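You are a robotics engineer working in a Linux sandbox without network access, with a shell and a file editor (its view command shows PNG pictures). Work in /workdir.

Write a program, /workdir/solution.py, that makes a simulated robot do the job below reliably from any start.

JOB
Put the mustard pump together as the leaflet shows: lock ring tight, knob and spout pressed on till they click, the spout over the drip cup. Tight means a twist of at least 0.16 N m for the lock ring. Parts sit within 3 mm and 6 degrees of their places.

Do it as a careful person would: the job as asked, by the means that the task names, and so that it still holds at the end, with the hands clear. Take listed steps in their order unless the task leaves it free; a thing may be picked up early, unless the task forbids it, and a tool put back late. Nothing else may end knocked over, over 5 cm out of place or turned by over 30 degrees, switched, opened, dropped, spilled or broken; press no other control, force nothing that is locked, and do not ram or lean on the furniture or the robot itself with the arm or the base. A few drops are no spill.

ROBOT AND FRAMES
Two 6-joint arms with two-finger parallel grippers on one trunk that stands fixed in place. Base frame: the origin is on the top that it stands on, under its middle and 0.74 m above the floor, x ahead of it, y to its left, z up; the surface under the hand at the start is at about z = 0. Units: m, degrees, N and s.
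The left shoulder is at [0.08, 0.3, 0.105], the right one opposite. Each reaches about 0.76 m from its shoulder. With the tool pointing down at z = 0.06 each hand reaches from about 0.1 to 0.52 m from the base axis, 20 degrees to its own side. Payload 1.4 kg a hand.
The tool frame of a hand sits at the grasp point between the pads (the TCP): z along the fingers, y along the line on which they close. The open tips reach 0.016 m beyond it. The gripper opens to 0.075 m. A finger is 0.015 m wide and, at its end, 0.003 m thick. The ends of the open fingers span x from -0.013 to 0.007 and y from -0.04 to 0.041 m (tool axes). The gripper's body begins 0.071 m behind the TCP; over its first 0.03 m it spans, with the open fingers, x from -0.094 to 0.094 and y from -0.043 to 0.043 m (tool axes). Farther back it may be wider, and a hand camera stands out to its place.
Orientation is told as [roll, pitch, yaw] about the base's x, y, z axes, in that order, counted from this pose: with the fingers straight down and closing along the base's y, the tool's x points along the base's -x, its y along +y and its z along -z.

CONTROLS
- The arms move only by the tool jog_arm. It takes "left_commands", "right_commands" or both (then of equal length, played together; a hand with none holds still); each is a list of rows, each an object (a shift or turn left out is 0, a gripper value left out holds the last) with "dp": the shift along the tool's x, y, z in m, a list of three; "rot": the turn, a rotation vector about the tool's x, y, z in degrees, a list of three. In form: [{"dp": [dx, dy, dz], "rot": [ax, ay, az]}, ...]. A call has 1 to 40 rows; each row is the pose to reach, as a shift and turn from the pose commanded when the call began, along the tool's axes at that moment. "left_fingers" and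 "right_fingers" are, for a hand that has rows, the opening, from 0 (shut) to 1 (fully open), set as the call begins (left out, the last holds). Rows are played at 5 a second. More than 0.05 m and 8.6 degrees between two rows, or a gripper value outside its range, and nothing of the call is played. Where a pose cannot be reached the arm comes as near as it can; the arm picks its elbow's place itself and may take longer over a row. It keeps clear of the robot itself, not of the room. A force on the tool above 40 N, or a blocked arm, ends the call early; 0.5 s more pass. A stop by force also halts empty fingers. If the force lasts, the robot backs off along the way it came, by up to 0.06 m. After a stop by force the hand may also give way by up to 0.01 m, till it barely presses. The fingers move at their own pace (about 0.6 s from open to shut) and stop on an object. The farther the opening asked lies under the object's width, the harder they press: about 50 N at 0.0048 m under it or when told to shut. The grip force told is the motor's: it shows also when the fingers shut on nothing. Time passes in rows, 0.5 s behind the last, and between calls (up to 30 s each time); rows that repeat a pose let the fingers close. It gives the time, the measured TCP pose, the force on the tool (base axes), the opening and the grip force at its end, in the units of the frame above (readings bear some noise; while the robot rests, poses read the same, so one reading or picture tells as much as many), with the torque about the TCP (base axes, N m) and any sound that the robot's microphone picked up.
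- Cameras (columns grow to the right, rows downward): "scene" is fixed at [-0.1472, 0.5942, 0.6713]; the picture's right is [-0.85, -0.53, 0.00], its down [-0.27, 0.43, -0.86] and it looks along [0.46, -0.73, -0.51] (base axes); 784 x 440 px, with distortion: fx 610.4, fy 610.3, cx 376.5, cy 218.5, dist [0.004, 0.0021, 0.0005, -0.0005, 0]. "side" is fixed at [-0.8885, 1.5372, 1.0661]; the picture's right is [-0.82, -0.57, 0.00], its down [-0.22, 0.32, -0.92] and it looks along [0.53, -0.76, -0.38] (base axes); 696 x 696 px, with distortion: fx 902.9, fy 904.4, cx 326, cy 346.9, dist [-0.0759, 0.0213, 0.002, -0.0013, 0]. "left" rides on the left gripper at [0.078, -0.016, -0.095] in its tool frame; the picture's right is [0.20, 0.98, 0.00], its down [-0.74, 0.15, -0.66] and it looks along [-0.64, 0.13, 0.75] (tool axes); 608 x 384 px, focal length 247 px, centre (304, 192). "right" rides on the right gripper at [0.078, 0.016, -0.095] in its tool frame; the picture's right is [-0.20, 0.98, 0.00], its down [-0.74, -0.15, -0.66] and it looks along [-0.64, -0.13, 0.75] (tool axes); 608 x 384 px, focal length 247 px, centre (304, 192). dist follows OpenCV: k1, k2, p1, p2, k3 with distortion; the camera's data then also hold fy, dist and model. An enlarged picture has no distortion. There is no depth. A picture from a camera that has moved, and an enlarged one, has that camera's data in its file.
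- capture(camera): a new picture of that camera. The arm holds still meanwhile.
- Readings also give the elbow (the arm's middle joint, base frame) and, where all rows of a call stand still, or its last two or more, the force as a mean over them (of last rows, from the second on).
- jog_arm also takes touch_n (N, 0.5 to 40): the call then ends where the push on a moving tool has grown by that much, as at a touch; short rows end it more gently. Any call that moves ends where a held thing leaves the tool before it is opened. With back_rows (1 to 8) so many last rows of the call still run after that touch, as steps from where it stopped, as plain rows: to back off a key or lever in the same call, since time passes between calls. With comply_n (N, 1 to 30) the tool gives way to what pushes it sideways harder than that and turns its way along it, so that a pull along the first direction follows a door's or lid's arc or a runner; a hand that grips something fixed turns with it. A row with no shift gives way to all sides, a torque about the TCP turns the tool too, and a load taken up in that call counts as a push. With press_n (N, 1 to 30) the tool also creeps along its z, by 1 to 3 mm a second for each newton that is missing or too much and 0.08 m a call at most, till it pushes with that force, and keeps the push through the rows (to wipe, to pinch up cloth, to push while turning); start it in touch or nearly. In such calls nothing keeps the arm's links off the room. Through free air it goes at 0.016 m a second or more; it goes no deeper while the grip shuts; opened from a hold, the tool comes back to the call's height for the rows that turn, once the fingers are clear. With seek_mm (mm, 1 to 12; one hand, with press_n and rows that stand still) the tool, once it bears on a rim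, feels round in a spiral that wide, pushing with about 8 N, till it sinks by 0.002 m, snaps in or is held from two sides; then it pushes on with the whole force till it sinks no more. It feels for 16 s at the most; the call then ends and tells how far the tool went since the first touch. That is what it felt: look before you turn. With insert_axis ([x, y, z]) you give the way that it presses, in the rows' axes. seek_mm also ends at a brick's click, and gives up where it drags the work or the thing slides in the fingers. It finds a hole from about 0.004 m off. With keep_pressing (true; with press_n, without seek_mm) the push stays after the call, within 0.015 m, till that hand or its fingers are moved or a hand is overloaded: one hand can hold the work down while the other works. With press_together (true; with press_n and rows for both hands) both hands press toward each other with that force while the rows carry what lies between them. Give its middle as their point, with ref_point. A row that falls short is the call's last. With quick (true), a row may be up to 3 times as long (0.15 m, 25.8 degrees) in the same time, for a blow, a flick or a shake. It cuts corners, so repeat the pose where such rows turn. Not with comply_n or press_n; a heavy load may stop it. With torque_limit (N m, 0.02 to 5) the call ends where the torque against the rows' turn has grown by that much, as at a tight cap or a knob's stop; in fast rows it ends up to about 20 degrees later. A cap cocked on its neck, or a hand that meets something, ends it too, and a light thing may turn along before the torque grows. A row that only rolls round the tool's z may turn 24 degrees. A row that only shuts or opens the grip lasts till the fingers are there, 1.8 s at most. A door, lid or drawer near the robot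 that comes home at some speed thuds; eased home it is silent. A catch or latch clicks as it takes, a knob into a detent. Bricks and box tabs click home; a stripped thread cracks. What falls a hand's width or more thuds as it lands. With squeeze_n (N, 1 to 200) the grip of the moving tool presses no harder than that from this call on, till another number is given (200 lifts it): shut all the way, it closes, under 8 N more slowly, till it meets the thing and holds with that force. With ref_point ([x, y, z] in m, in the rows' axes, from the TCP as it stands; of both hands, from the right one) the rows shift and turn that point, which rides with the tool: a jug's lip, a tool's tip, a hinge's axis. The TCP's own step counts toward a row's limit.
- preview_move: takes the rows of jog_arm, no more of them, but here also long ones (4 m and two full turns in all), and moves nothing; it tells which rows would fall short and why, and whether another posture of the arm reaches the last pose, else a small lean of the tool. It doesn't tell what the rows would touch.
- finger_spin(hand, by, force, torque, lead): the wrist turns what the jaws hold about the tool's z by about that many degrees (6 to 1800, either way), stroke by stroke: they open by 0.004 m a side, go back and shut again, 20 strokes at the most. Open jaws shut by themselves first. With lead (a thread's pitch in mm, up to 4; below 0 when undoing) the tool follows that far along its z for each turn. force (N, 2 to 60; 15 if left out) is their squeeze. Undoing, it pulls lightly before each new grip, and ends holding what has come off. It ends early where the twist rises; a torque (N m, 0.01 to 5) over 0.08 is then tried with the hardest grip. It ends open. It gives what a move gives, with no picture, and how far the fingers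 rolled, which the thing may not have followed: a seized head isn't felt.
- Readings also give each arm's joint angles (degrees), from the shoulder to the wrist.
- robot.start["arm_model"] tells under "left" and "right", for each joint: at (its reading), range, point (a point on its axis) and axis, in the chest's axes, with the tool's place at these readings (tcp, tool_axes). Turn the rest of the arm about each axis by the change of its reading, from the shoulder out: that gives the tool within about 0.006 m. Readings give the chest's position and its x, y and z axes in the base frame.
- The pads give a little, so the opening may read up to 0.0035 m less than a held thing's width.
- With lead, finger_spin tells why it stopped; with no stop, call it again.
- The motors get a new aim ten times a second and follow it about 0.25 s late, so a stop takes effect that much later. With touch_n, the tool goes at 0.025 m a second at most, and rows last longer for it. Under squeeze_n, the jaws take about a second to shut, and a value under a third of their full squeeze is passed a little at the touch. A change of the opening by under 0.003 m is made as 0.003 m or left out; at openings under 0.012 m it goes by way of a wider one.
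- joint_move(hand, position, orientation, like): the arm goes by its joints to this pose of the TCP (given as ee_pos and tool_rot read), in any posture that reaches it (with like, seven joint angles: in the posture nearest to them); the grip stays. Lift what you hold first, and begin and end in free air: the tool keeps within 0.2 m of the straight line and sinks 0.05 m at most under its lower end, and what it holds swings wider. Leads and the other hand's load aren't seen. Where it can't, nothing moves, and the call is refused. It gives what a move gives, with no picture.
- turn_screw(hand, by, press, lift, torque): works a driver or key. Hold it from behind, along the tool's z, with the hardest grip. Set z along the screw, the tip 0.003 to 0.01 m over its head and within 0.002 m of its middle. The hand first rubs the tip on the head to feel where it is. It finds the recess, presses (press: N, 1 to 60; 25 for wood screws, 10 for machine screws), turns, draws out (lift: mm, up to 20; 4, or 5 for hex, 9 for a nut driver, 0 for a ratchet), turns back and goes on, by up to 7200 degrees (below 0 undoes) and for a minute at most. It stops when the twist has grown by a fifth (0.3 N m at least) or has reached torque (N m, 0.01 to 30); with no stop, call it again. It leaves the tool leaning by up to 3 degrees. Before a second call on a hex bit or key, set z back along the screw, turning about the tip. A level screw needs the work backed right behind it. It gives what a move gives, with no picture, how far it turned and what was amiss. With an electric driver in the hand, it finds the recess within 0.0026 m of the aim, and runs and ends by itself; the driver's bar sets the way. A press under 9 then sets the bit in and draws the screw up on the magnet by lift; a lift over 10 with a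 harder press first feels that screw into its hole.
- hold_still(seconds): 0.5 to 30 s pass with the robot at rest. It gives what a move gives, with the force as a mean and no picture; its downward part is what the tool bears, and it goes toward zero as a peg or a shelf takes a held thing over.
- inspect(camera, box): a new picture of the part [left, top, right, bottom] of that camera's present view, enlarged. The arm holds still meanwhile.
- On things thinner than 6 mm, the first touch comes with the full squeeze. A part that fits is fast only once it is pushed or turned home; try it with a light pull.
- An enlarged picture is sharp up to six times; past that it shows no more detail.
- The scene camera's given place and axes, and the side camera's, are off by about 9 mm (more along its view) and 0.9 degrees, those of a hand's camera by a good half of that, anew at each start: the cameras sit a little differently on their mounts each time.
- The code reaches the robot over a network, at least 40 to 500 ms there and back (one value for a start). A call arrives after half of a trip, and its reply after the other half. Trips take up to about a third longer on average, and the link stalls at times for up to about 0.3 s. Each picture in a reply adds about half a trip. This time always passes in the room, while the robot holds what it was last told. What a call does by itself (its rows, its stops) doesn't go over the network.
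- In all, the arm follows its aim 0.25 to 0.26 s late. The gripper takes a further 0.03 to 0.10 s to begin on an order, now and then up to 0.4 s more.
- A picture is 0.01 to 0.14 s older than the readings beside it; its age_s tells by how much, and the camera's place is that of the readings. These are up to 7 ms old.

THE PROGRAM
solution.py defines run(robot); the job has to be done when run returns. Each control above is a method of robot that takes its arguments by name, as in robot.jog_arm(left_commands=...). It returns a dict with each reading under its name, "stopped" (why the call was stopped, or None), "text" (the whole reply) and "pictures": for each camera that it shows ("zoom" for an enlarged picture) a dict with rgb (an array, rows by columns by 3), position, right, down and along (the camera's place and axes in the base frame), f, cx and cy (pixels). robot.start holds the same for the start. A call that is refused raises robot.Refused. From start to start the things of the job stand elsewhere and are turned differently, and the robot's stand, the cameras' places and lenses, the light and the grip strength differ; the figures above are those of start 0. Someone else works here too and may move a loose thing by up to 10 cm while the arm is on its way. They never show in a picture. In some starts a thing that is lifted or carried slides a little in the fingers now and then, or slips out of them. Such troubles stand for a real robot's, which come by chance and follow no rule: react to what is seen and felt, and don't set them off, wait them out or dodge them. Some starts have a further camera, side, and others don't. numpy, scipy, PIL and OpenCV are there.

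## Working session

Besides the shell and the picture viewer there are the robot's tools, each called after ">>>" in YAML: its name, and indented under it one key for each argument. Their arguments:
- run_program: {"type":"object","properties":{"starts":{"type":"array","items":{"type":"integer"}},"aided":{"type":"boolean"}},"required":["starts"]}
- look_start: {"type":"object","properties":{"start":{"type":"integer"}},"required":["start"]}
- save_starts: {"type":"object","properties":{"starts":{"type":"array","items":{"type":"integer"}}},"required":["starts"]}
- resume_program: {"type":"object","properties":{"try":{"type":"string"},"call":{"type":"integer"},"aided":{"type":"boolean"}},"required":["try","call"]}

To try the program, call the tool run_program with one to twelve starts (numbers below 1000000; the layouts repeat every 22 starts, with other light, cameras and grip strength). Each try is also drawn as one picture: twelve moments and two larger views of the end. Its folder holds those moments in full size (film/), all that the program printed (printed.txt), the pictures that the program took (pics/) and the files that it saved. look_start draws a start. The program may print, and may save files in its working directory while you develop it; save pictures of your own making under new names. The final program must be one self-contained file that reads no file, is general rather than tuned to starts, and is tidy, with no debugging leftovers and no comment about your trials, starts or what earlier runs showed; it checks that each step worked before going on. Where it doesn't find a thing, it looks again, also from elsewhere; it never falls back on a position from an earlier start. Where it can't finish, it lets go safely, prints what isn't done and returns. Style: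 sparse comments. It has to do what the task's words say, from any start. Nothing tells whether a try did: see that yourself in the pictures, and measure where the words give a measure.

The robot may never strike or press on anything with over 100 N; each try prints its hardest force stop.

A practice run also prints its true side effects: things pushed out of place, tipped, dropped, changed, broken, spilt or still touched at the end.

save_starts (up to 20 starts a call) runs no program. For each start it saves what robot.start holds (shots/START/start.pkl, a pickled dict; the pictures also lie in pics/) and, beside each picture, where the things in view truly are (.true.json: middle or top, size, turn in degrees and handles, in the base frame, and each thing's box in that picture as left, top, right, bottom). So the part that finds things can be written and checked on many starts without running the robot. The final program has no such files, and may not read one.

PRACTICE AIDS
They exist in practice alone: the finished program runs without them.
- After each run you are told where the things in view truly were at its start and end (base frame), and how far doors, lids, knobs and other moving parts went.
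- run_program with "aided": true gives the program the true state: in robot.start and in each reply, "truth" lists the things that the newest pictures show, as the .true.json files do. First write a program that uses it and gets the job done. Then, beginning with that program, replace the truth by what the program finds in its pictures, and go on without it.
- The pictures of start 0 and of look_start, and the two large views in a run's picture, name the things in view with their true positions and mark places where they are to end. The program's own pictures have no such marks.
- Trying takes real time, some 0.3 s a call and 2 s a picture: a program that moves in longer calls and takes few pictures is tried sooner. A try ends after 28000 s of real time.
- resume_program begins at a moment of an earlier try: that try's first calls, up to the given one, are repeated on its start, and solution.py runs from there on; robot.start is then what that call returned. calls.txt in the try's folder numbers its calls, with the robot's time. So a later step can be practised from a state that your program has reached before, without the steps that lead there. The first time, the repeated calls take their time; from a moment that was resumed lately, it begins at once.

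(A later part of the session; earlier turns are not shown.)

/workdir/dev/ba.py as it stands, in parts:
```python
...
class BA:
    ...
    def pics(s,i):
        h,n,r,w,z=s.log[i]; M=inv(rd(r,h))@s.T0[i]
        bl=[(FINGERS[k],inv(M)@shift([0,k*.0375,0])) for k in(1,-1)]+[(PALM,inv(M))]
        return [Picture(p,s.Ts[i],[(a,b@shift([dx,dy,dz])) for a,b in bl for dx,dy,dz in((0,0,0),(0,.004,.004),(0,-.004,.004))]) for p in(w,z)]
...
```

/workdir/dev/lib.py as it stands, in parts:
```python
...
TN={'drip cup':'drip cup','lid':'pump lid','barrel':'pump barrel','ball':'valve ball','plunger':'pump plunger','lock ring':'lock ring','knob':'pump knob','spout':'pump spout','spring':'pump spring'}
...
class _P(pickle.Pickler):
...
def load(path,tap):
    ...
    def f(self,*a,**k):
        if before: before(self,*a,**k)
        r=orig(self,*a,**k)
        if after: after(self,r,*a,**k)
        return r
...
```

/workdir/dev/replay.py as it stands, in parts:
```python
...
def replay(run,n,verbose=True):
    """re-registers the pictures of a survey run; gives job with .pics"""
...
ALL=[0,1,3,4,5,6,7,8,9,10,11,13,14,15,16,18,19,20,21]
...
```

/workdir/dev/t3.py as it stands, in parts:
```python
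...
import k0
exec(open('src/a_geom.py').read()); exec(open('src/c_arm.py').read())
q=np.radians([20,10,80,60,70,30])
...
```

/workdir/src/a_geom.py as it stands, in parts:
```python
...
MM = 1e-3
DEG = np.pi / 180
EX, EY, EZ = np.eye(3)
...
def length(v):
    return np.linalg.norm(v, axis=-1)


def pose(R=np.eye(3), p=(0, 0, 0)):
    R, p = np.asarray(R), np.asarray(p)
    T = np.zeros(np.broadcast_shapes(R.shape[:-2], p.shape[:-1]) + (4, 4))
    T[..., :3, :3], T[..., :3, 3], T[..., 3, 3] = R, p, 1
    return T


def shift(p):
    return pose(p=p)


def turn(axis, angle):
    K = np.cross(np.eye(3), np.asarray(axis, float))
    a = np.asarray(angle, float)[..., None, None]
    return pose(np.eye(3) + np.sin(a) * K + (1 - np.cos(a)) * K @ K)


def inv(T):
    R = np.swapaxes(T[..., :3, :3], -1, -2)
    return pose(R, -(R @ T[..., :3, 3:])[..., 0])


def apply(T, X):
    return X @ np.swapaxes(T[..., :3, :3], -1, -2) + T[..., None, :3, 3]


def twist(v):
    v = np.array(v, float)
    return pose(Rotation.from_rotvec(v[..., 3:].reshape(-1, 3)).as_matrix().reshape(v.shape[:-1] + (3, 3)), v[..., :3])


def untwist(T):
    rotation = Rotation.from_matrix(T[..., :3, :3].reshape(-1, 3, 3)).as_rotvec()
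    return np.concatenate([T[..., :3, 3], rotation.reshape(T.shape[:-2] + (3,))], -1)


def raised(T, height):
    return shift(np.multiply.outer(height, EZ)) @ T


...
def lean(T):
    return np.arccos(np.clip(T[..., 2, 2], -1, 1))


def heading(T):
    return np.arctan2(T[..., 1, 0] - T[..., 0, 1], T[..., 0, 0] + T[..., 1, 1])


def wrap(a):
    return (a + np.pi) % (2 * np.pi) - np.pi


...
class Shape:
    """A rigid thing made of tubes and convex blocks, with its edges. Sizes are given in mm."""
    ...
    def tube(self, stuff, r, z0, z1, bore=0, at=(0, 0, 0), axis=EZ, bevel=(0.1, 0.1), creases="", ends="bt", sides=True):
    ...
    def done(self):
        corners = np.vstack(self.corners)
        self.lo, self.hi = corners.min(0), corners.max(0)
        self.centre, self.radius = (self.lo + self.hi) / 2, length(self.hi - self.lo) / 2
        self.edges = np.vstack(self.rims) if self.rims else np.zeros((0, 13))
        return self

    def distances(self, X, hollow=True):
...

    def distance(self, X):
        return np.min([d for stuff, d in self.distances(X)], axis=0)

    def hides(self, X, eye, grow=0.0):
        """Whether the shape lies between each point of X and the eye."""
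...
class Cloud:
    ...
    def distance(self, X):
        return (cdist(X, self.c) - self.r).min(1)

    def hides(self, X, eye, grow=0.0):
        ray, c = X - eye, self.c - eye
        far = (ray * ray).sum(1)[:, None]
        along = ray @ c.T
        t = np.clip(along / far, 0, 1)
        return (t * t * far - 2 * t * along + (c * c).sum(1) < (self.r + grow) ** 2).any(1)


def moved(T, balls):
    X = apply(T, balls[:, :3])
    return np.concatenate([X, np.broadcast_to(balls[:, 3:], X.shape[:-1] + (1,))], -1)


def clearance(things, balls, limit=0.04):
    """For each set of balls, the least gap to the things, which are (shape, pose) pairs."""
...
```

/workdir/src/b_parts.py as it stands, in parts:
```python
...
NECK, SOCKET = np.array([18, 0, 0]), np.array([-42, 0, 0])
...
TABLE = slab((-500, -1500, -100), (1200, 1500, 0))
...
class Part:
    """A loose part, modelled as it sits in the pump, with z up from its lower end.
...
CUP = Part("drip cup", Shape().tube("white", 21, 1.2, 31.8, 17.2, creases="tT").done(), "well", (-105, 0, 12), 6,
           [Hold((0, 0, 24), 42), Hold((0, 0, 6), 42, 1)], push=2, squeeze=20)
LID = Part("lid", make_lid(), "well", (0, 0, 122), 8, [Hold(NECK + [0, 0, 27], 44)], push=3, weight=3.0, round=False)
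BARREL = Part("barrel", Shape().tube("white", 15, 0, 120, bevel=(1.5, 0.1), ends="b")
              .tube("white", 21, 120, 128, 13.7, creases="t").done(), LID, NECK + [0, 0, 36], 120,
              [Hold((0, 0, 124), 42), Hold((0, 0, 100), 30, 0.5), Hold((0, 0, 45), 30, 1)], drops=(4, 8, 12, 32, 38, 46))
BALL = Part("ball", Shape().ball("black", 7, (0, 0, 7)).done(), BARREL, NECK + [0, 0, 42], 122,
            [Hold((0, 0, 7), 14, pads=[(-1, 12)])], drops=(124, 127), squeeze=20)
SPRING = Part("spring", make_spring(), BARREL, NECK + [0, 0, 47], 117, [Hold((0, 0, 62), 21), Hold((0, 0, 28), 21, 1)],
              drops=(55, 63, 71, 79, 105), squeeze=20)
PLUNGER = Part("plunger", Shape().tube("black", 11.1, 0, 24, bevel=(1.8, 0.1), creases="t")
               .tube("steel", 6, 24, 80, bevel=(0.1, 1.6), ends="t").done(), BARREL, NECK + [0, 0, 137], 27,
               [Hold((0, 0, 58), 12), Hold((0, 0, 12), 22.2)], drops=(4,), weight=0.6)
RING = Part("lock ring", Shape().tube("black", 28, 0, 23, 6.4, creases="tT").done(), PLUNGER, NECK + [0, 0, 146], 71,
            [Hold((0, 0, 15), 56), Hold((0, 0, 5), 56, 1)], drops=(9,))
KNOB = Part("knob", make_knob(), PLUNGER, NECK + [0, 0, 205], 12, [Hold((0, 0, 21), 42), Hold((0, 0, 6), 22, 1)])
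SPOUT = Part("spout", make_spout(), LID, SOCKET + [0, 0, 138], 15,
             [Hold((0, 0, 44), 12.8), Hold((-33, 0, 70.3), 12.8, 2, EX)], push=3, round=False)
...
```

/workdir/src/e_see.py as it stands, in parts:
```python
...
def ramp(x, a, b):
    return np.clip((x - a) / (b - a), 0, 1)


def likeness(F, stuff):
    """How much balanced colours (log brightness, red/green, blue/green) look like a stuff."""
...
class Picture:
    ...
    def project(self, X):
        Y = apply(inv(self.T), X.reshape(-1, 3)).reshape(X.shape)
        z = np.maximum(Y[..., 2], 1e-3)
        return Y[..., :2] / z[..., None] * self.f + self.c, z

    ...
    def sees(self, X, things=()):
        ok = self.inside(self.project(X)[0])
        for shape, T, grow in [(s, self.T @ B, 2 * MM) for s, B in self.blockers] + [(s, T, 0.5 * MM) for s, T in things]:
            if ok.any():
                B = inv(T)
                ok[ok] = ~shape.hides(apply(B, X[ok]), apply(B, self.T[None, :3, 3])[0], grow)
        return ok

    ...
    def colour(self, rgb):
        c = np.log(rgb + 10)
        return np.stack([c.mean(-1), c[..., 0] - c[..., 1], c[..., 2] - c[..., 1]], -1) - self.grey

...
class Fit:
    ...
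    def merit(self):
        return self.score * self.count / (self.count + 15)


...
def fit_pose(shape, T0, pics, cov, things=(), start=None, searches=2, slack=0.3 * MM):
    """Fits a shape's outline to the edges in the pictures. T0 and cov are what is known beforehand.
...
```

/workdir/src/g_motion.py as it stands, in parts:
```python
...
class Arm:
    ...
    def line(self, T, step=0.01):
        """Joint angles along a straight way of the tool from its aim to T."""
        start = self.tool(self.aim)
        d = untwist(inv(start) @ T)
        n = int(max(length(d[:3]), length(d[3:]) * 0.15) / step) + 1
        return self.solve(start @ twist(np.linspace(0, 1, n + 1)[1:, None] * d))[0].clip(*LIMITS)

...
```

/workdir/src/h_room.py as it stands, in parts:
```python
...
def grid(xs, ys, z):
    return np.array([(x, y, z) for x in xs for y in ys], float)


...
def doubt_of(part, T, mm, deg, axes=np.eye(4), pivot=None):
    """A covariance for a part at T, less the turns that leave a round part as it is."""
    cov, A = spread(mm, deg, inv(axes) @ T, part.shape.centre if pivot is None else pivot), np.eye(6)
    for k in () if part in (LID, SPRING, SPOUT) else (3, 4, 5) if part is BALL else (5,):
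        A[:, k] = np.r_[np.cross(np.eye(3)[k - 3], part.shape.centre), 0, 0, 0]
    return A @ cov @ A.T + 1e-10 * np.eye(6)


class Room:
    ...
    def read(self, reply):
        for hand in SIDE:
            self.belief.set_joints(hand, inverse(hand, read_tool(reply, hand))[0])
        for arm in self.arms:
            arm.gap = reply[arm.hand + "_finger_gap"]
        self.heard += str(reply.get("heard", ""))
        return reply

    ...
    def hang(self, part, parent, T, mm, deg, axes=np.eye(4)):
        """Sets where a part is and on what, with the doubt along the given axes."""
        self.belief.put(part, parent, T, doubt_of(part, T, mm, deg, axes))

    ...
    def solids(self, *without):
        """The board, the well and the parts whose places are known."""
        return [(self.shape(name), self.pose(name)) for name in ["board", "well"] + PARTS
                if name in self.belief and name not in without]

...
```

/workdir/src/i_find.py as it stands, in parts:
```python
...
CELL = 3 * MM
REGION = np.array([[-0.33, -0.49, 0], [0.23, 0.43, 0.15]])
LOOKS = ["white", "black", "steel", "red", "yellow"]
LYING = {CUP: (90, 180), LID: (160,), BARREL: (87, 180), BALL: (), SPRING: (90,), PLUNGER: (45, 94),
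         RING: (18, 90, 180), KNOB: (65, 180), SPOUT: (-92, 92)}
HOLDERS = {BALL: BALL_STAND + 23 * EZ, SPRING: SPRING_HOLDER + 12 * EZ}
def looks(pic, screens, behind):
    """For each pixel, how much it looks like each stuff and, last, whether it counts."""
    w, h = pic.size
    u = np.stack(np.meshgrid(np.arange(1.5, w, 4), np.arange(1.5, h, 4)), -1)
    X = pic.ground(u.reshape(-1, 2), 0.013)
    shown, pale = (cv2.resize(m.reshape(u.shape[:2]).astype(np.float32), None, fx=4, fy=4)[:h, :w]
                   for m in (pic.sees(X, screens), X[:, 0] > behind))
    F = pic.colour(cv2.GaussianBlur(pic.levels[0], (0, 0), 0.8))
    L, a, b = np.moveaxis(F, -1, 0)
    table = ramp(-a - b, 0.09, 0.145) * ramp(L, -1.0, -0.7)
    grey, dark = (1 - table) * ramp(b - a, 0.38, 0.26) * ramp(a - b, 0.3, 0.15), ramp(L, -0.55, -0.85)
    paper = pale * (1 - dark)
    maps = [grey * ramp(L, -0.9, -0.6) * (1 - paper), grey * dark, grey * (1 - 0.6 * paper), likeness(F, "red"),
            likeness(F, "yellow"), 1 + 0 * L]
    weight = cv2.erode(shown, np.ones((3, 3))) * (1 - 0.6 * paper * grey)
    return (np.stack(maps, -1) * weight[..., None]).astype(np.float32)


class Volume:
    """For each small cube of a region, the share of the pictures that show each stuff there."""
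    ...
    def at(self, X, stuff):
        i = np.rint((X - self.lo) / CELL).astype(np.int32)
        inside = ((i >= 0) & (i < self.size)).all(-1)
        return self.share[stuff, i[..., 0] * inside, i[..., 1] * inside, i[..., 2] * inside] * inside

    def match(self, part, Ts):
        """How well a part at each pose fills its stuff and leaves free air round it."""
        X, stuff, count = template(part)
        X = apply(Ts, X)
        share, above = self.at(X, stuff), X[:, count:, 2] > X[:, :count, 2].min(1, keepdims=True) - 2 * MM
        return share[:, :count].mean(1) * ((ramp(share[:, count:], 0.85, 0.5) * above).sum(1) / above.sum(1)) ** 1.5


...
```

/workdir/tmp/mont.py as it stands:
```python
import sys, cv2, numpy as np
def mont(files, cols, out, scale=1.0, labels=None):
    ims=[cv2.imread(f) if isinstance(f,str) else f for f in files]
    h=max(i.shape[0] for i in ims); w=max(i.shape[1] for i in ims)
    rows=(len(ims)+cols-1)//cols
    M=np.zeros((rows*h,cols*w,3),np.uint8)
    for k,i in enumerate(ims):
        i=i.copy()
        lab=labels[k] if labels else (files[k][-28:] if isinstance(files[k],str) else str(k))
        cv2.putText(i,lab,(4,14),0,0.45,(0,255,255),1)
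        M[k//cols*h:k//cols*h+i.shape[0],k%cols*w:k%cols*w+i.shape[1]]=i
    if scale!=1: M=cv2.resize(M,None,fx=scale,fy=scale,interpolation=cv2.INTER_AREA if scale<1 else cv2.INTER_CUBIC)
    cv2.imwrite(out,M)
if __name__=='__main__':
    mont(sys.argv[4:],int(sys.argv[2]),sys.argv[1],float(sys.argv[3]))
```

```bash
cd /workdir; python - <<'E'
p='src/i_find.py'; s=open(p).read()
a=s.index("    def match(self")
s=s[:a]+'''    def match(self, part, tilt, Ts):
        """How well a part at each pose fills its stuff and leaves free air round it."""
        X, stuff, expected = template(part, tilt)
        share, count = self.at(apply(Ts, X), stuff), len(X) - len(expected)
        return share[:, :count].mean(1) * (1 - ramp(share[:, count:], expected + 0.1, 0.85).mean(1)) ** 1.5

    def clear(self, part, T):
        corners = apply(T, np.vstack([grid(*zip(part.shape.lo[:2], part.shape.hi[:2]), z) for z in (part.shape.lo[2], part.shape.hi[2])]))
        lo, hi = ((np.array([corners.min(0), corners.max(0)]) - self.lo) / CELL + [[-2], [4]]).astype(int).clip(0, self.size)
        i = np.mgrid[lo[0]:hi[0], lo[1]:hi[1], lo[2]:hi[2]].reshape(3, -1)
        i = i[:, part.shape.distance(apply(inv(T), self.lo + CELL * i.T), False) < 5 * MM]
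        self.share[:4, i[0], i[1], i[2]] = 0


def rest(part, tilt):
    """A part lying at a tilt, centred over the origin with its lowest point at zero."""
    T = turn(EX, tilt * DEG) @ shift(-part.shape.centre)
    return raised(T, -(moved(T, part.balls)[:, 2] - part.balls[:, 3] * (part is BALL)).min())


@cache
def template(part, tilt, count=80):
    """Points just inside a part and then just outside it, the stuff nearest to each, and the share
    of the views from above in which those outside are seen against the part."""
    shape, T = part.shape, rest(part, tilt)
    X = np.random.default_rng(0).uniform(shape.lo - 0.012, shape.hi + 0.012, (9000, 3))
    stuffs, d = zip(*shape.distances(X, False))
    stuff, d = np.array([LOOKS.index(s) for s in stuffs])[np.argmin(d, 0)], np.min(d, 0)
    inner = np.flatnonzero((d < -2 * MM) & (d > -7 * MM))[:count]
    outer = np.flatnonzero((d > 5 * MM) & (d < 12 * MM) & (apply(T, X)[:, 2] > 0))
    views = (turn(EZ, np.arange(10) * 2.4) @ turn(EY, np.linspace(10, 50, 10) * DEG))[:, :3, 2] @ T[:3, :3]
    expected = np.mean([shape.hides(X[outer] - 0.2 * v, 9 * v, MM) for v in views], axis=0)
    keep = np.flatnonzero(expected < 0.45)[:count]
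    return X[np.r_[inner, outer[keep]]], stuff[np.r_[inner, outer[keep]]], expected[keep]


class Finder:
    def __init__(self, room):
        self.room = room

    def guesses(self, volume, part, floors, supports):
        """The poses at which a part matches the volume best, each with its rating."""
        step, found = 1 + (part is LID), []
        xy = grid(*(volume.lo[k] + CELL * np.arange(0, volume.size[k], step) for k in (0, 1)), 0)
        for floor in floors:
            k = int((floor - volume.lo[2]) / CELL)
            low = volume.share[np.unique(template(part, 0)[1]), :, :, k + 1:k + 6].max((0, 3))
            near = xy[maximum_filter(low, 7)[::step, ::step].ravel() > 0.55]
            for tilt in (0,) + LYING[part]:
                X, stuff, expected = template(part, tilt)
                for yaw in [0] if part.round and tilt % 180 == 0 else np.arange(0, 360, 12):
                    T, places = raised(turn(EZ, yaw * DEG) @ rest(part, tilt), floor), near
                    for k in (slice(0, 3), slice(3, 12)):
                        places = places[volume.at(places[:, None] + apply(T, X[k]), stuff[k]).mean(1) > 0.4]
                    score = volume.match(part, tilt, shift(places) @ T)
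                    found += [(score[k], tilt, shift(places[k]) @ T) for k in np.argsort(-score)[:12]]
        kept = []
        for score, tilt, T in sorted(found, key=lambda f: 0.05 * (f[1] != 0) - f[0])[:1500]:
            same = [K for t, K in kept if t == tilt and length(((T - K) @ np.r_[part.shape.centre, 1])) < 0.03]
            twin = part in (LID, SPOUT) and len(same) == 1 and length(untwist(inv(same[0]) @ T)[3:]) > 2
            if len(kept) < 10 and (twin or not same):
                kept.append((tilt, T))
        return [self.refine(volume, part, tilt, T, supports) for tilt, T in kept]

    def rate(self, volume, part, tilt, Ts, supports):
        """The match, less what speaks against a pose: floating, sinking in, or an odd tilt."""
        gap = clearance(supports, moved(Ts, part.balls * [1, 1, 1, part is BALL]), 0.02)
        return volume.match(part, tilt, Ts) - 0.3 * ramp(np.abs(gap), 1.5 * MM, 0.015) - 0.06 * ramp(lean(Ts), 0, 12 * DEG)

    def refine(self, volume, part, tilt, T, supports):
        for size in (1, 1, 0.6, 0.3):
            root = np.linalg.cholesky(doubt_of(part, T, 3 * size, 7 * size))
            Ts = T @ twist(np.vstack([np.zeros(6), self.room.rng.normal(size=(150, 6)) @ root.T]))
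            best = Ts[np.argsort(-self.rate(volume, part, tilt, Ts, supports))[:6]]
            T = best[0] @ twist(untwist(inv(best[0]) @ best).mean(0))
        return self.rate(volume, part, tilt, T[None], supports)[0], T

    def confirm(self, part, T, pics):
        """Fits a part's outline in the pictures that show it best."""
        screens, X = self.room.screens(part), apply(T, part.balls[::3, :3])
        worth = [pic.sees(X, screens).mean() ** 2 * (pic.f / length(pic.T[:3, 3] - X[-1])) ** 0.5 for pic in pics]
        best = [pics[k] for k in np.argsort(worth)[::-1][:5] if worth[k] > 0]
        return fit_pose(part.shape, T, best, doubt_of(part, T, 2.5, 5), screens, slack=1.2 * MM)
'''
open(p,'w').write(s)
p='src/a_geom.py'; s=open(p).read()
s=s.replace("""    def distance(self, X):
        return np.min([d for stuff, d in self.distances(X)], axis=0)""","""    def distance(self, X, hollow=True):
        return np.min([d for stuff, d in self.distances(X, hollow)], axis=0)""")
open(p,'w').write(s)
E
cat > tmp/f1.py <<'E'
exec(open('/workdir/dev/replay.py').read().split('if __name__')[0])
for n in [int(a) for a in sys.argv[1:]] or ALL:
    tap=type('T',(),{})(); job=load(f'dev/sv{n}.pkl',tap); room=job.room; B=room.pose('board'); off=B[:3,3]-np.r_[tap.truth['blue drying board']['centre'][:2],0]
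    for p in job.pics: p.T=B@p.on_board
    t0=time.time(); vol=Volume(job.pics,*(REGION+B[:3,3]*[1,1,0]),room.screens('board'),B[0,3]+.185); print('start',n,'vol %.1f'%(time.time()-t0))
    for part in (LID,KNOB,RING,BARREL,CUP,SPRING,SPOUT,PLUNGER,BALL):
        t0=time.time(); g=job.finder.guesses(vol,part,(0,.012,.023)[:2+(part is BALL)],[(TABLE,np.eye(4))]+room.solids()); t=tap.truth[TN[part.name]]
        g.sort(key=lambda x:-x[0]); g=[(s,job.finder.confirm(part,T,job.pics)) for s,T in g[:5]]
        g.sort(key=lambda x:-x[0]-x[1].merit())
        print('  %-9s %.1fs tilt %3d:'%(part.name,time.time()-t0,t['tilt']),' | '.join('%.2f %.2f d%.0f l%.0f'%(s,f.merit(),length(apply(f.T,part.shape.centre[None])[0]-off-t['centre'])*1e3,lean(f.T)/DEG) for s,f in g[:4]))
        room.hang(part,'board',g[0][1].T,2,2); vol.clear(part,g[0][1].T)
E
python tmp/f1.py 6 10 20
```

```text
start 6 vol 2.1
  lid       1.6s tilt   0: 0.83 0.46 d5 l2 | 0.67 0.61 d4 l176 | 0.76 0.51 d7 l164 | 0.75 0.30 d4 l8
  knob      1.0s tilt   0: 0.79 0.67 d11 l20 | 0.81 0.49 d8 l172 | 0.78 0.50 d6 l32 | 0.50 0.16 d539 l60
  lock ring 1.1s tilt   0: 0.90 0.81 d7 l1 | 0.86 0.80 d7 l0 | 0.85 0.78 d7 l178 | 0.67 0.36 d11 l108
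  barrel    1.2s tilt   0: 0.66 0.58 d5 l2 | 0.61 0.45 d271 l91 | 0.51 0.47 d413 l155 | 0.58 0.39 d11 l175
  drip cup  0.9s tilt   0: 0.71 0.69 d7 l8 | 0.74 0.60 d11 l154 | 0.63 0.41 d9 l99
  spring    1.6s tilt   0: 0.55 0.54 d4 l1 | 0.50 0.30 d441 l79 | 0.45 0.28 d214 l92 | 0.56 0.13 d211 l92
  spout     2.7s tilt  90: 0.76 0.55 d8 l91 | 0.56 0.35 d8 l90 | 0.53 0.31 d144 l8 | 0.54 0.29 d43 l5
  plunger   1.5s tilt  46: 0.65 0.42 d41 l57 | 0.60 0.47 d43 l81 | 0.60 0.45 d25 l94 | 0.62 0.40 d23 l4
  ball      0.5s tilt   0: 0.76 0.85 d3 l0 | 0.63 0.55 d365 l0 | 0.58 0.45 d299 l0 | 0.54 0.48 d303 l0
start 10 vol 2.0
  lid       1.6s tilt   0: 0.84 0.73 d6 l1 | 0.87 0.39 d6 l1 | 0.69 0.49 d1 l169 | 0.76 0.41 d18 l158
  knob      1.2s tilt   0: 0.79 0.82 d5 l1 | 0.83 0.51 d7 l163 | 0.78 0.49 d7 l80 | 0.64 0.44 d541 l14
  lock ring 1.3s tilt  21: 0.83 0.73 d7 l21 | 0.75 0.75 d7 l159 | 0.78 0.49 d10 l141 | 0.74 0.45 d8 l3
  barrel    1.3s tilt  87: 0.81 0.74 d6 l87 | 0.64 0.44 d23 l93 | 0.59 0.31 d27 l86 | 0.44 0.24 d266 l3
  drip cup  0.8s tilt   0: 0.66 0.73 d5 l1 | 0.73 0.46 d11 l155 | 0.63 0.49 d6 l102
  spring    1.6s tilt   0: 0.57 0.33 d497 l81 | 0.52 0.33 d469 l71 | 0.51 0.27 d184 l93 | 0.49 0.24 d251 l89
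  spout     2.0s tilt  95: 0.55 0.40 d227 l6 | 0.55 0.36 d264 l3 | 0.51 0.39 d61 l4 | 0.57 0.33 d34 l0
  plunger   1.3s tilt  96: 0.53 0.39 d208 l8 | 0.47 0.40 d319 l43 | 0.49 0.37 d207 l55 | 0.46 0.34 d297 l107
  ball      0.6s tilt  15: 0.83 0.88 d4 l0 | 0.61 0.63 d285 l0 | 0.68 0.54 d290 l0 | 0.62 0.00 d228 l0
start 20 vol 2.0
  lid       1.6s tilt   0: 0.85 0.72 d7 l1 | 0.65 0.88 d16 l179 | 0.87 0.43 d7 l1 | 0.70 0.21 d34 l4
  knob      1.2s tilt  65: 0.79 0.62 d8 l65 | 0.79 0.42 d10 l162 | 0.79 0.40 d11 l7 | 0.64 0.36 d745 l3
  lock ring 1.3s tilt   0: 0.87 0.74 d7 l1 | 0.80 0.79 d7 l177 | 0.79 0.74 d7 l1 | 0.70 0.32 d27 l113
  barrel    1.2s tilt   0: 0.72 0.76 d5 l0 | 0.59 0.44 d8 l179 | 0.44 0.41 d424 l176 | 0.56 0.18 d203 l89
  drip cup  0.8s tilt   0: 0.68 0.68 d7 l2 | 0.70 0.64 d7 l179 | 0.70 0.38 d8 l77
  spring    1.4s tilt   0: 0.45 0.57 d6 l2 | 0.43 0.39 d194 l91 | 0.44 0.34 d217 l90 | 0.53 0.24 d309 l83
  spout     2.1s tilt  95: 0.78 0.59 d6 l98 | 0.53 0.63 d442 l90 | 0.47 0.29 d175 l8 | 0.45 0.27 d156 l2
  plunger   1.4s tilt   0: 0.50 0.35 d172 l17 | 0.50 0.33 d166 l7 | 0.49 0.33 d175 l49 | 0.48 0.33 d184 l13
  ball      0.5s tilt   0: 0.71 0.78 d4 l0 | 0.72 0.55 d226 l0 | 0.64 0.55 d244 l0 | 0.56 0.25 d185 l0
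```

```bash
cd /workdir; cat > tmp/v.py <<'E'
exec(open('/workdir/dev/lib.py').read())
rows=[]
for a in sys.argv[1:]:
  n,nm=a.split(':'); part=next(p for p in PARTS if nm in p.name)
  tap=type('T',(),{})(); job=load(f'dev/sv{n}.pkl',tap); room=job.room; B=room.pose('board'); off=B[:3,3]-np.r_[tap.truth['blue drying board']['centre'][:2],0]
  c=np.array(tap.truth[TN[part.name]]['centre'])+off; ims=[]
  for p in job.pics:
    p.T=B@p.on_board; u,z=p.project(c[None]); h=p.f*.07/z[0]; s=80/h; o=u[0]-h
    m=looks(p,room.screens('board'),B[0,3]+.185)
    v=m[...,5:]*np.array([60,90,60])+m[...,:1]*np.array([195,165,195])+m[...,1:2]*np.array([195,-90,-60])+m[...,3:4]*np.array([-60,-90,195])+m[...,4:5]*np.array([-60,130,160])
    W=lambda im: cv2.warpAffine(im,np.array([[s,0,-o[0]*s],[0,s,-o[1]*s]]),(160,160))
    ims.append(np.vstack([W(p.levels[0][...,::-1].astype(np.uint8)),W(v.clip(0,255).astype(np.uint8))]))
  while len(ims)<11: ims.append(0*ims[0])
  rows.append(np.hstack(ims[:11]))
cv2.imwrite('tmp/m.jpg',np.vstack(rows))
E
python tmp/v.py 20:plunger 6:plunger 10:spout
```

```text
(no output)
```

View /workdir/tmp/m.jpg

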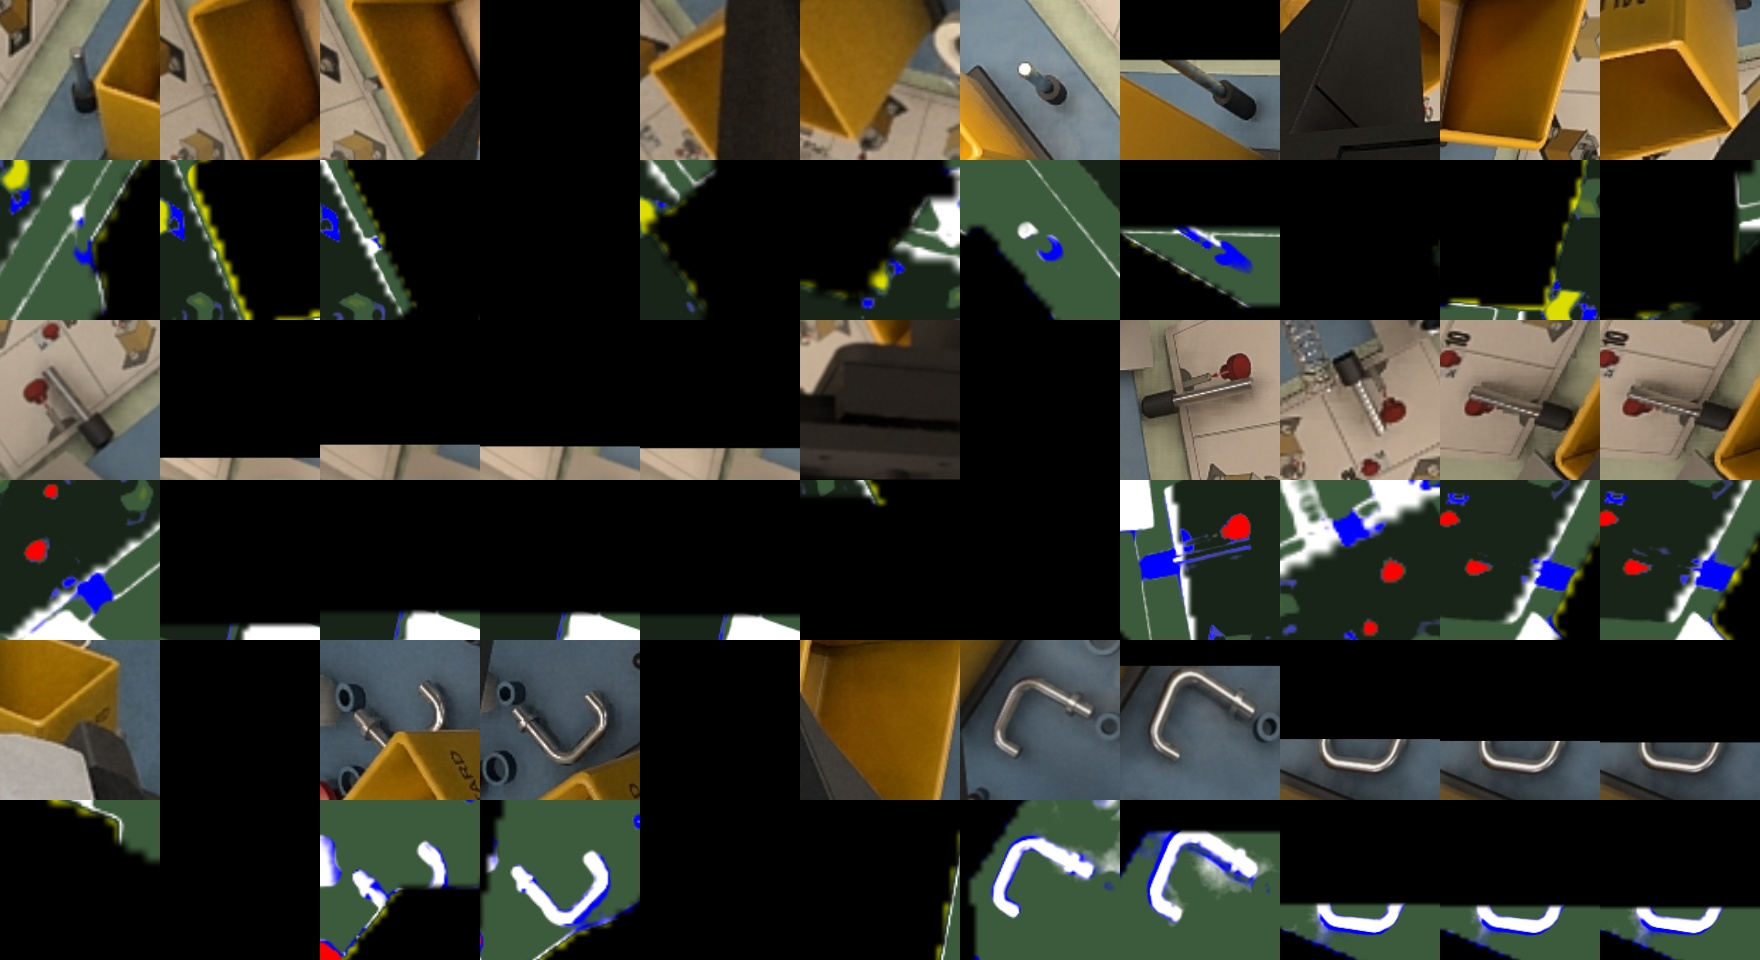

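```bash
cd /workdir; python - <<'E'
p='src/i_find.py'; s=open(p).read()
s=s.replace('''LYING = {CUP: (90, 180), LID: (160,), BARREL: (87, 180), BALL: (), SPRING: (90,), PLUNGER: (45, 94),
         RING: (18, 90, 180), KNOB: (65, 180), SPOUT: (-92, 92)}''','''TILTS_AT_REST = {BALL: (0,), SPRING: (0, 90), LID: (0, 5, 160), KNOB: (0, 15, 65, 180), RING: (0, 18, 90, 180),
                 BARREL: (0, 87, 180), CUP: (0, 15, 90, 180), SPOUT: (0, -92, 92), PLUNGER: (0, 45, 95)}''')
s=s.replace('''    paper = pale * (1 - dark)
    maps = [grey * ramp(L, -0.9, -0.6) * (1 - paper), grey * dark, grey * (1 - 0.6 * paper), likeness(F, "red"),
            likeness(F, "yellow"), 1 + 0 * L]''','''    usual = pic.colour(cv2.medianBlur(pic.data["rgb"], 31).astype(np.float32))
    mirror = ramp(length((F - usual) * [1, 2, 2]), 0.12, 0.3) * ramp(a - b, 0.3, 0.15) * (1 - table)
    paper = pale * (1 - dark)
    maps = [grey * ramp(L, -0.9, -0.6) * (1 - paper), grey * dark, np.maximum(grey, 0.8 * mirror) * (1 - 0.6 * paper),
            likeness(F, "red"), likeness(F, "yellow"), 1 + 0 * L]''')
a=s.index("class Finder:")
s=s[:a]+'''def apart(part, A, B):
    """How far a part is moved between poses, not counting turns that leave it as it is."""
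    X = part.shape.centre + np.diag(part.shape.hi - part.shape.centre) * [not part.round, not part.round, part is not BALL]
    return length(apply(A, np.vstack([X, 2 * part.shape.centre - X])) - apply(B, np.vstack([X, 2 * part.shape.centre - X]))).max(-1)


def doubt_at_rest(part, tilt, T, mm, deg):
    flat = tilt % 180 == 0 and part is not SPOUT
    return doubt_of(part, T, (mm, mm, mm * (0.3 if flat else 1)), (0.1 * deg, 0.1 * deg, deg) if flat else deg)


class Finder:
    def __init__(self, room):
        self.room = room

    def guesses(self, volume, part, floors):
        """The tilts and poses at which a part matches the volume best."""
        step, found = 1 + (part is LID), []
        xy = grid(*(volume.lo[k] + CELL * np.arange(0, volume.size[k], step) for k in (0, 1)), 0)
        for floor in floors:
            k = int((floor - volume.lo[2]) / CELL)
            low = volume.share[template(part, 0)[1].min(), :, :, k + 1:k + 6].max(2)
            near = xy[maximum_filter(low, 7 + 16 * (part in (PLUNGER, SPOUT, KNOB, BARREL)))[::step, ::step].ravel() > 0.5]
            for tilt in TILTS_AT_REST[part]:
                X, stuff, expected = template(part, tilt)
                for yaw in [0] if part.round and tilt % 180 == 0 else np.arange(0, 360, 12):
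                    T, places = raised(turn(EZ, yaw * DEG) @ rest(part, tilt), floor), near
                    for k in (slice(0, 4), slice(4, 16)):
                        places = places[volume.at(places[:, None] + apply(T, X[k]), stuff[k]).mean(1) > 0.35]
                    score = volume.match(part, tilt, shift(places) @ T) - 0.04 * (tilt != 0)
                    found += [(score[k], tilt, shift(places[k]) @ T) for k in np.argsort(-score)[:15]]
        kept = []
        for score, tilt, T in sorted(found, key=lambda f: -f[0])[:2500]:
            same = np.array([K for t, K in kept if t == tilt]).reshape(-1, 4, 4)
            close = length((same - T) @ np.r_[part.shape.centre, 1]) < 0.04
            if len(same) < 6 and close.sum() < 1 + 2 * (part is PLUNGER and tilt > 0) and (apart(part, same, T) > 0.02).all():
                kept.append((tilt, T))
        if part is LID:
            kept += [(tilt, T @ turn(EZ, np.pi)) for tilt, T in kept]
        return kept

    def rate(self, volume, part, tilt, Ts):
        """The match, less what speaks against a pose: floating, sinking in, or an odd tilt."""
        supports = [(TABLE, np.eye(4))] + self.room.solids(part)
        gap = clearance(supports, moved(Ts, part.balls * [1, 1, 1, part is BALL]), 0.02)
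        odd = 0.05 * (tilt != 0 and part is not SPOUT) + 0.1 * (lean(Ts) > 135 * DEG) * (part is not KNOB)
        return volume.match(part, tilt, Ts) - 0.3 * ramp(np.abs(gap), 2 * MM, 0.015) - odd

    def refine(self, volume, part, tilt, T):
        for size in (1, 1, 0.6, 0.3):
            root = np.linalg.cholesky(doubt_at_rest(part, tilt, T, 2.5 * size, 6 * size))
            Ts = T @ twist(np.vstack([np.zeros(6), self.room.rng.normal(size=(100, 6)) @ root.T]))
            best = Ts[np.argsort(-self.rate(volume, part, tilt, Ts))[:6]]
            T = best[0] @ twist(untwist(inv(best[0]) @ best).mean(0))
        return self.rate(volume, part, tilt, T[None])[0], tilt, T

    def confirm(self, part, tilt, T, pics):
        """Fits a part's outline in the pictures that show it best."""
        screens, X = self.room.screens(part), apply(T, part.balls[::-3, :3])
        worth = [pic.sees(X, screens).mean() ** 2 * (pic.f / length(pic.T[:3, 3] - X[0])) ** 0.5 for pic in pics]
        best = [pics[k] for k in np.argsort(worth)[::-1][:5] if worth[k] > 0]
        return fit_pose(part.shape, T, best, doubt_at_rest(part, tilt, T, 2.5, 5), screens, slack=1.2 * MM)

    def candidates(self, volume, part, pics):
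        """Rated fits of a part, the best first."""
        if part in HOLDERS:
            fit = self.confirm(part, 0, self.room.pose("board") @ shift(HOLDERS[part] * MM), pics)
            if fit.merit() > 0.4 and self.rate(volume, part, 0, fit.T[None])[0] > 0.25:
                return [(1 + fit.merit(), 0, fit)]
        guesses = sorted((self.refine(volume, part, *guess) for guess in self.guesses(volume, part, (0, 0.012))), key=lambda g: -g[0])
        fits = [(tilt, self.confirm(part, tilt, T, pics)) for score, tilt, T in guesses[:8] if score > guesses[0][0] - 0.25]
        return sorted(((self.rate(volume, part, tilt, fit.T[None])[0] + fit.merit(), tilt, fit) for tilt, fit in fits), key=lambda c: -c[0])
'''
open(p,'w').write(s)
p='src/b_parts.py'; s=open(p).read()
s=s.replace('''RING = Part("lock ring", Shape().tube("black", 28, 0, 23, 6.4, creases="tT").done(), PLUNGER, NECK + [0, 0, 146], 71,
''','''RING = Part("lock ring", Shape().tube("black", 28, 0, 18, 22.4, creases="bB", ends="b")
            .tube("black", 28, 18, 23, 6.4, creases="tT", ends="t").done(), PLUNGER, NECK + [0, 0, 146], 71,
''')
open(p,'w').write(s)
E
cat > tmp/f1.py <<'E'
exec(open('/workdir/dev/replay.py').read().split('if __name__')[0])
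for n in [int(a) for a in sys.argv[1:]] or ALL:
    tap=type('T',(),{})(); job=load(f'dev/sv{n}.pkl',tap); room=job.room; B=room.pose('board'); off=B[:3,3]-np.r_[tap.truth['blue drying board']['centre'][:2],0]
    for p in job.pics: p.T=B@p.on_board
    t0=time.time(); vol=Volume(job.pics,*(REGION+B[:3,3]*[1,1,0]),room.screens('board'),B[0,3]+.185); line=[]
    for part in TILTS_AT_REST:
        g=job.finder.candidates(vol,part,job.pics); t=tap.truth[TN[part.name]]
        D=lambda f: length(apply(f.T,part.shape.centre[None])[0]-off-t['centre'])*1e3
        ok=g and D(g[0][2])<13 and (part is BALL or abs(lean(g[0][2].T)/DEG-t['tilt'])<6)
        if ok and part is LID: ok=abs(wrap(heading(g[0][2].T)-(t['yaw']+90)*DEG))<.1
        if ok: line.append('%s %.2f/%.2f'%(part.name[-4:],g[0][0],g[0][2].merit()))
        else: print('  %-9s tilt %3d:'%(part.name,t['tilt']),' | '.join('%.2f %.2f d%.0f l%.0f'%(s,f.merit(),D(f),lean(f.T)/DEG) for s,tl,f in g[:5]))
        if g: room.hang(part,'board',g[0][2].T,2,2); vol.clear(part,g[0][2].T)
    print('start',n,'%.0fs'%(time.time()-t0),*line,flush=True)
E
python tmp/f1.py 0 1 3 4 5 6 7 8 9 10 > tmp/o1.txt 2>&1 & python tmp/f1.py 11 13 14 15 16 18 19 20 21 > tmp/o2.txt 2>&1; wait; cat tmp/o1.txt tmp/o2.txt | sed 's/0\././g'
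```

```text
  knob      tilt   0: 1.36 .50 d8 l21 | 1.35 .62 d10 l16 | 1.35 .66 d8 l1 | 1.02 .37 d11 l179 | .97 .34 d731 l24
  barrel    tilt  87: 1.05 .51 d4 l95 | .78 .33 d281 l89 | .72 .27 d270 l99 | .68 .17 d46 l0 | .66 .51 d331 l92
  drip cup  tilt   0: 1.13 .55 d10 l9 | .98 .51 d11 l1 | .96 .47 d9 l180 | .74 .28 d10 l100
start 0 17s ball 1.78/.78 ring 1.56/.56 lid 1.29/.54 ring 1.48/.66 pout 1.11/.48 nger 1.16/.59
  spout     tilt  95: 1.08 .59 d11 l79 | 1.04 .53 d200 l9 | .98 .51 d69 l4 | .92 .42 d4 l87 | .79 .39 d58 l97
start 1 25s ball 1.86/.86 ring 1.61/.61 lid 1.26/.60 knob 1.58/.82 ring 1.34/.65 rrel 1.45/.62  cup 1.22/.70 nger 1.18/.69
  lid       tilt   0: 1.40 .81 d12 l178 | .94 .28 d20 l12 | .91 .25 d20 l0 | .80 .18 d21 l13 | .80 .19 d22 l5
start 3 22s ball 1.78/.78 ring 1.56/.56 knob 1.55/.71 ring 1.60/.83 rrel 1.42/.74  cup 1.40/.71 pout 1.46/.75 nger 1.25/.66
  lid       tilt   0: 1.04 .55 d9 l172 | .92 .27 d15 l0 | .88 .17 d26 l1 | .81 .29 d20 l11 | .81 .30 d21 l7
start 4 21s ball 1.81/.81 ring 1.61/.61 knob 1.44/.69 ring 1.67/.84 rrel 1.32/.66  cup 1.43/.77 pout 1.07/.50 nger 1.22/.64
  lid       tilt   0: .90 .20 d29 l1 | .83 .25 d33 l0 | .82 .30 d31 l7 | .81 .18 d16 l1 | .79 .17 d15 l17
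  spout     tilt 111: .86 .34 d138 l3 | .75 .33 d285 l93 | .70 .22 d399 l6 | .59 .13 d348 l88 | .59 .29 d304 l7
  plunger   tilt   0: .84 .50 d165 l29 | .84 .47 d143 l27 | .79 .35 d142 l0 | .77 .41 d23 l1 | .75 .33 d139 l36
start 5 24s ball 1.85/.85 ring 1.63/.63 knob 1.47/.73 ring 1.66/.84 rrel 1.35/.63  cup 1.31/.70
  lid       tilt   0: 1.08 .41 d19 l166 | 1.08 .43 d20 l156 | .79 .21 d19 l1 | .78 .19 d20 l11 | .78 .14 d24 l1
start 6 23s ball 1.85/.85 ring 1.53/.53 knob 1.57/.80 ring 1.66/.83 rrel 1.12/.49  cup 1.46/.74 pout 1.16/.55 nger 1.24/.66
  lid       tilt   0: .86 .18 d20 l1 | .83 .23 d17 l4 | .78 .17 d21 l0 | .78 .19 d17 l1 | .76 .21 d18 l5
  spout     tilt  95: 1.12 .53 d3 l83 | .99 .50 d181 l3 | .92 .35 d1 l84 | .85 .26 d435 l8 | .82 .38 d124 l1
start 7 19s ball 1.82/.82 ring 1.51/.51 knob 1.69/.78 ring 1.53/.72 rrel 1.43/.69  cup 1.33/.65 nger 1.20/.68
  lid       tilt   0: 1.42 .83 d13 l180 | .86 .23 d24 l0 | .82 .18 d21 l1 | .77 .19 d15 l5 | .74 .25 d22 l16
start 8 20s ball 1.85/.85 ring 1.57/.57 knob 1.62/.83 ring 1.71/.84 rrel 1.56/.77  cup 1.43/.75 pout 1.10/.54 nger 1.12/.64
  spring    tilt   0: .75 .31 d210 l0 | .71 .29 d445 l77 | .63 .22 d469 l102 | .61 .19 d323 l67 | .61 .24 d308 l0
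  lid       tilt   0: 1.35 .83 d15 l180 | .85 .16 d30 l1 | .83 .20 d17 l0 | .82 .21 d10 l14 | .80 .27 d12 l6
  spout     tilt 108: .92 .40 d10 l86 | .88 .33 d663 l100 | .84 .39 d10 l90 | .82 .26 d637 l20 | .80 .35 d388 l7
  plunger   tilt   0: .89 .33 d129 l29 | .88 .39 d119 l47 | .78 .31 d145 l110 | .76 .32 d125 l98 | .74 .28 d165 l101
start 9 23s ball 1.80/.80 knob 1.61/.72 ring 1.49/.70 rrel 1.09/.62  cup 1.24/.59
  lid       tilt   0: .91 .22 d40 l0 | .85 .15 d15 l0 | .80 .20 d14 l1 | .80 .22 d15 l2 | .79 .21 d41 l1
start 10 20s ball 1.88/.88 ring 1.61/.61 knob 1.61/.81 ring 1.44/.73 rrel 1.48/.73  cup 1.42/.72 pout 1.25/.59 nger 1.48/.79
  lock ring tilt  22: 1.40 .61 d2 l6 | 1.31 .56 d2 l1 | 1.16 .44 d3 l180 | .98 .43 d11 l96
  spout     tilt 106: .85 .40 d103 l4 | .80 .38 d151 l1 | .70 .20 d384 l4 | .67 .21 d238 l2 | .58 .14 d263 l94
  plunger   tilt   0: .83 .38 d344 l111 | .76 .37 d302 l103 | .76 .35 d323 l41 | .73 .31 d291 l104 | .67 .22 d344 l43
start 11 23s ball 1.80/.80 ring 1.55/.55 lid 1.18/.53 knob 1.37/.67 rrel 1.16/.43  cup 1.38/.66
  lid       tilt   0: .91 .20 d17 l0 | .91 .27 d11 l161 | .86 .18 d22 l1 | .81 .23 d530 l1 | .80 .19 d17 l10
  spout     tilt 117: .80 .29 d347 l8 | .74 .20 d481 l86 | .69 .19 d479 l84 | .64 .23 d489 l86 | .62 .14 d518 l89
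  plunger   tilt   0: .78 .33 d216 l46 | .73 .40 d214 l31 | .70 .32 d211 l116 | .70 .27 d200 l113 | .62 .26 d194 l112
start 13 25s ball 1.81/.81 ring 1.55/.55 knob 1.55/.79 ring 1.55/.75 rrel 1.51/.80  cup 1.46/.75
  lid       tilt   0: .94 .38 d13 l161 | .89 .23 d26 l1 | .87 .32 d23 l10 | .87 .36 d17 l158 | .87 .31 d20 l0
  lock ring tilt  14: 1.11 .38 d8 l1 | 1.10 .44 d10 l13 | 1.04 .40 d10 l180 | .85 .39 d7 l69
  plunger   tilt   0: .94 .42 d312 l0 | .85 .37 d30 l58 | .81 .45 d312 l28 | .79 .35 d300 l45 | .73 .31 d287 l95
start 14 24s ball 1.77/.77 ring 1.57/.57 knob 1.35/.66 rrel 1.54/.69  cup 1.31/.65 pout 1.42/.73
  spring    tilt   0: .81 .32 d333 l0 | .77 .32 d293 l1 | .64 .19 d446 l87 | .60 .21 d325 l80 | .59 .19 d190 l88
  lid       tilt   0: .94 .27 d22 l1 | .93 .24 d19 l0 | .88 .31 d16 l6 | .86 .18 d19 l16 | .80 .21 d27 l1
  plunger   tilt   0: .81 .27 d204 l112 | .81 .38 d201 l0 | .73 .44 d216 l28 | .70 .30 d175 l60 | .67 .34 d191 l47
start 15 37s ball 1.79/.79 knob 1.50/.70 ring 1.52/.82 rrel 1.35/.68  cup 1.52/.74 pout 1.48/.73
  spring    tilt   0: .72 .34 d190 l1 | .72 .25 d340 l91 | .66 .24 d315 l83 | .64 .21 d372 l75 | .62 .35 d190 l92
  lid       tilt   0: .94 .35 d35 l1 | .78 .22 d12 l6 | .77 .18 d18 l0 | .72 .26 d35 l2 | .68 .15 d461 l1
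  plunger   tilt   0: .71 .30 d78 l43 | .71 .31 d77 l43 | .62 .20 d93 l104 | .62 .22 d150 l41 | .58 .29 d121 l49
start 16 26s ball 1.65/.65 knob 1.36/.58 ring 1.23/.44 rrel 1.41/.69  cup 1.20/.54 pout 1.05/.50
  lid       tilt   0: .88 .18 d15 l0 | .86 .18 d18 l17 | .86 .24 d30 l0 | .83 .24 d27 l0 | .80 .26 d24 l5
  spout     tilt  95: 1.19 .54 d5 l84 | .99 .43 d379 l9 | .86 .30 d3 l85 | .82 .31 d305 l6 | .81 .32 d397 l2
start 18 22s ball 1.79/.79 ring 1.59/.59 knob 1.57/.74 ring 1.52/.76 rrel 1.10/.46  cup 1.37/.69 nger 1.10/.61
  lid       tilt   0: .92 .24 d21 l1 | .84 .30 d19 l10 | .82 .24 d21 l10 | .81 .15 d26 l0 | .77 .17 d24 l1
start 19 20s ball 1.85/.85 ring 1.59/.59 knob 1.64/.79 ring 1.40/.53 rrel 1.43/.79  cup 1.48/.77 pout .98/.53 nger 1.35/.75
  lid       tilt   0: .88 .22 d24 l1 | .84 .18 d26 l1 | .81 .36 d23 l2 | .81 .18 d22 l14 | .79 .21 d35 l1
start 20 19s ball 1.78/.78 ring 1.48/.48 knob 1.38/.62 ring 1.51/.72 rrel 1.48/.78  cup 1.42/.68 pout 1.21/.61 nger 1.18/.65
  lid       tilt   0: .86 .24 d18 l1 | .84 .26 d16 l12 | .83 .26 d16 l1 | .82 .14 d29 l1 | .76 .13 d28 l14
  spout     tilt  95: .98 .47 d5 l88 | .91 .42 d217 l4 | .87 .35 d245 l3 | .82 .33 d3 l98 | .79 .31 d62 l86
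start 21 20s ball 1.79/.79 ring 1.54/.54 knob 1.44/.67 ring 1.54/.73 rrel 1.54/.72  cup 1.44/.77 nger 1.23/.64
```

```bash
cd /workdir; python tmp/v.py 13:spout 11:spout 13:plunger 15:plunger 16:spring
```

```text
(no output)
```

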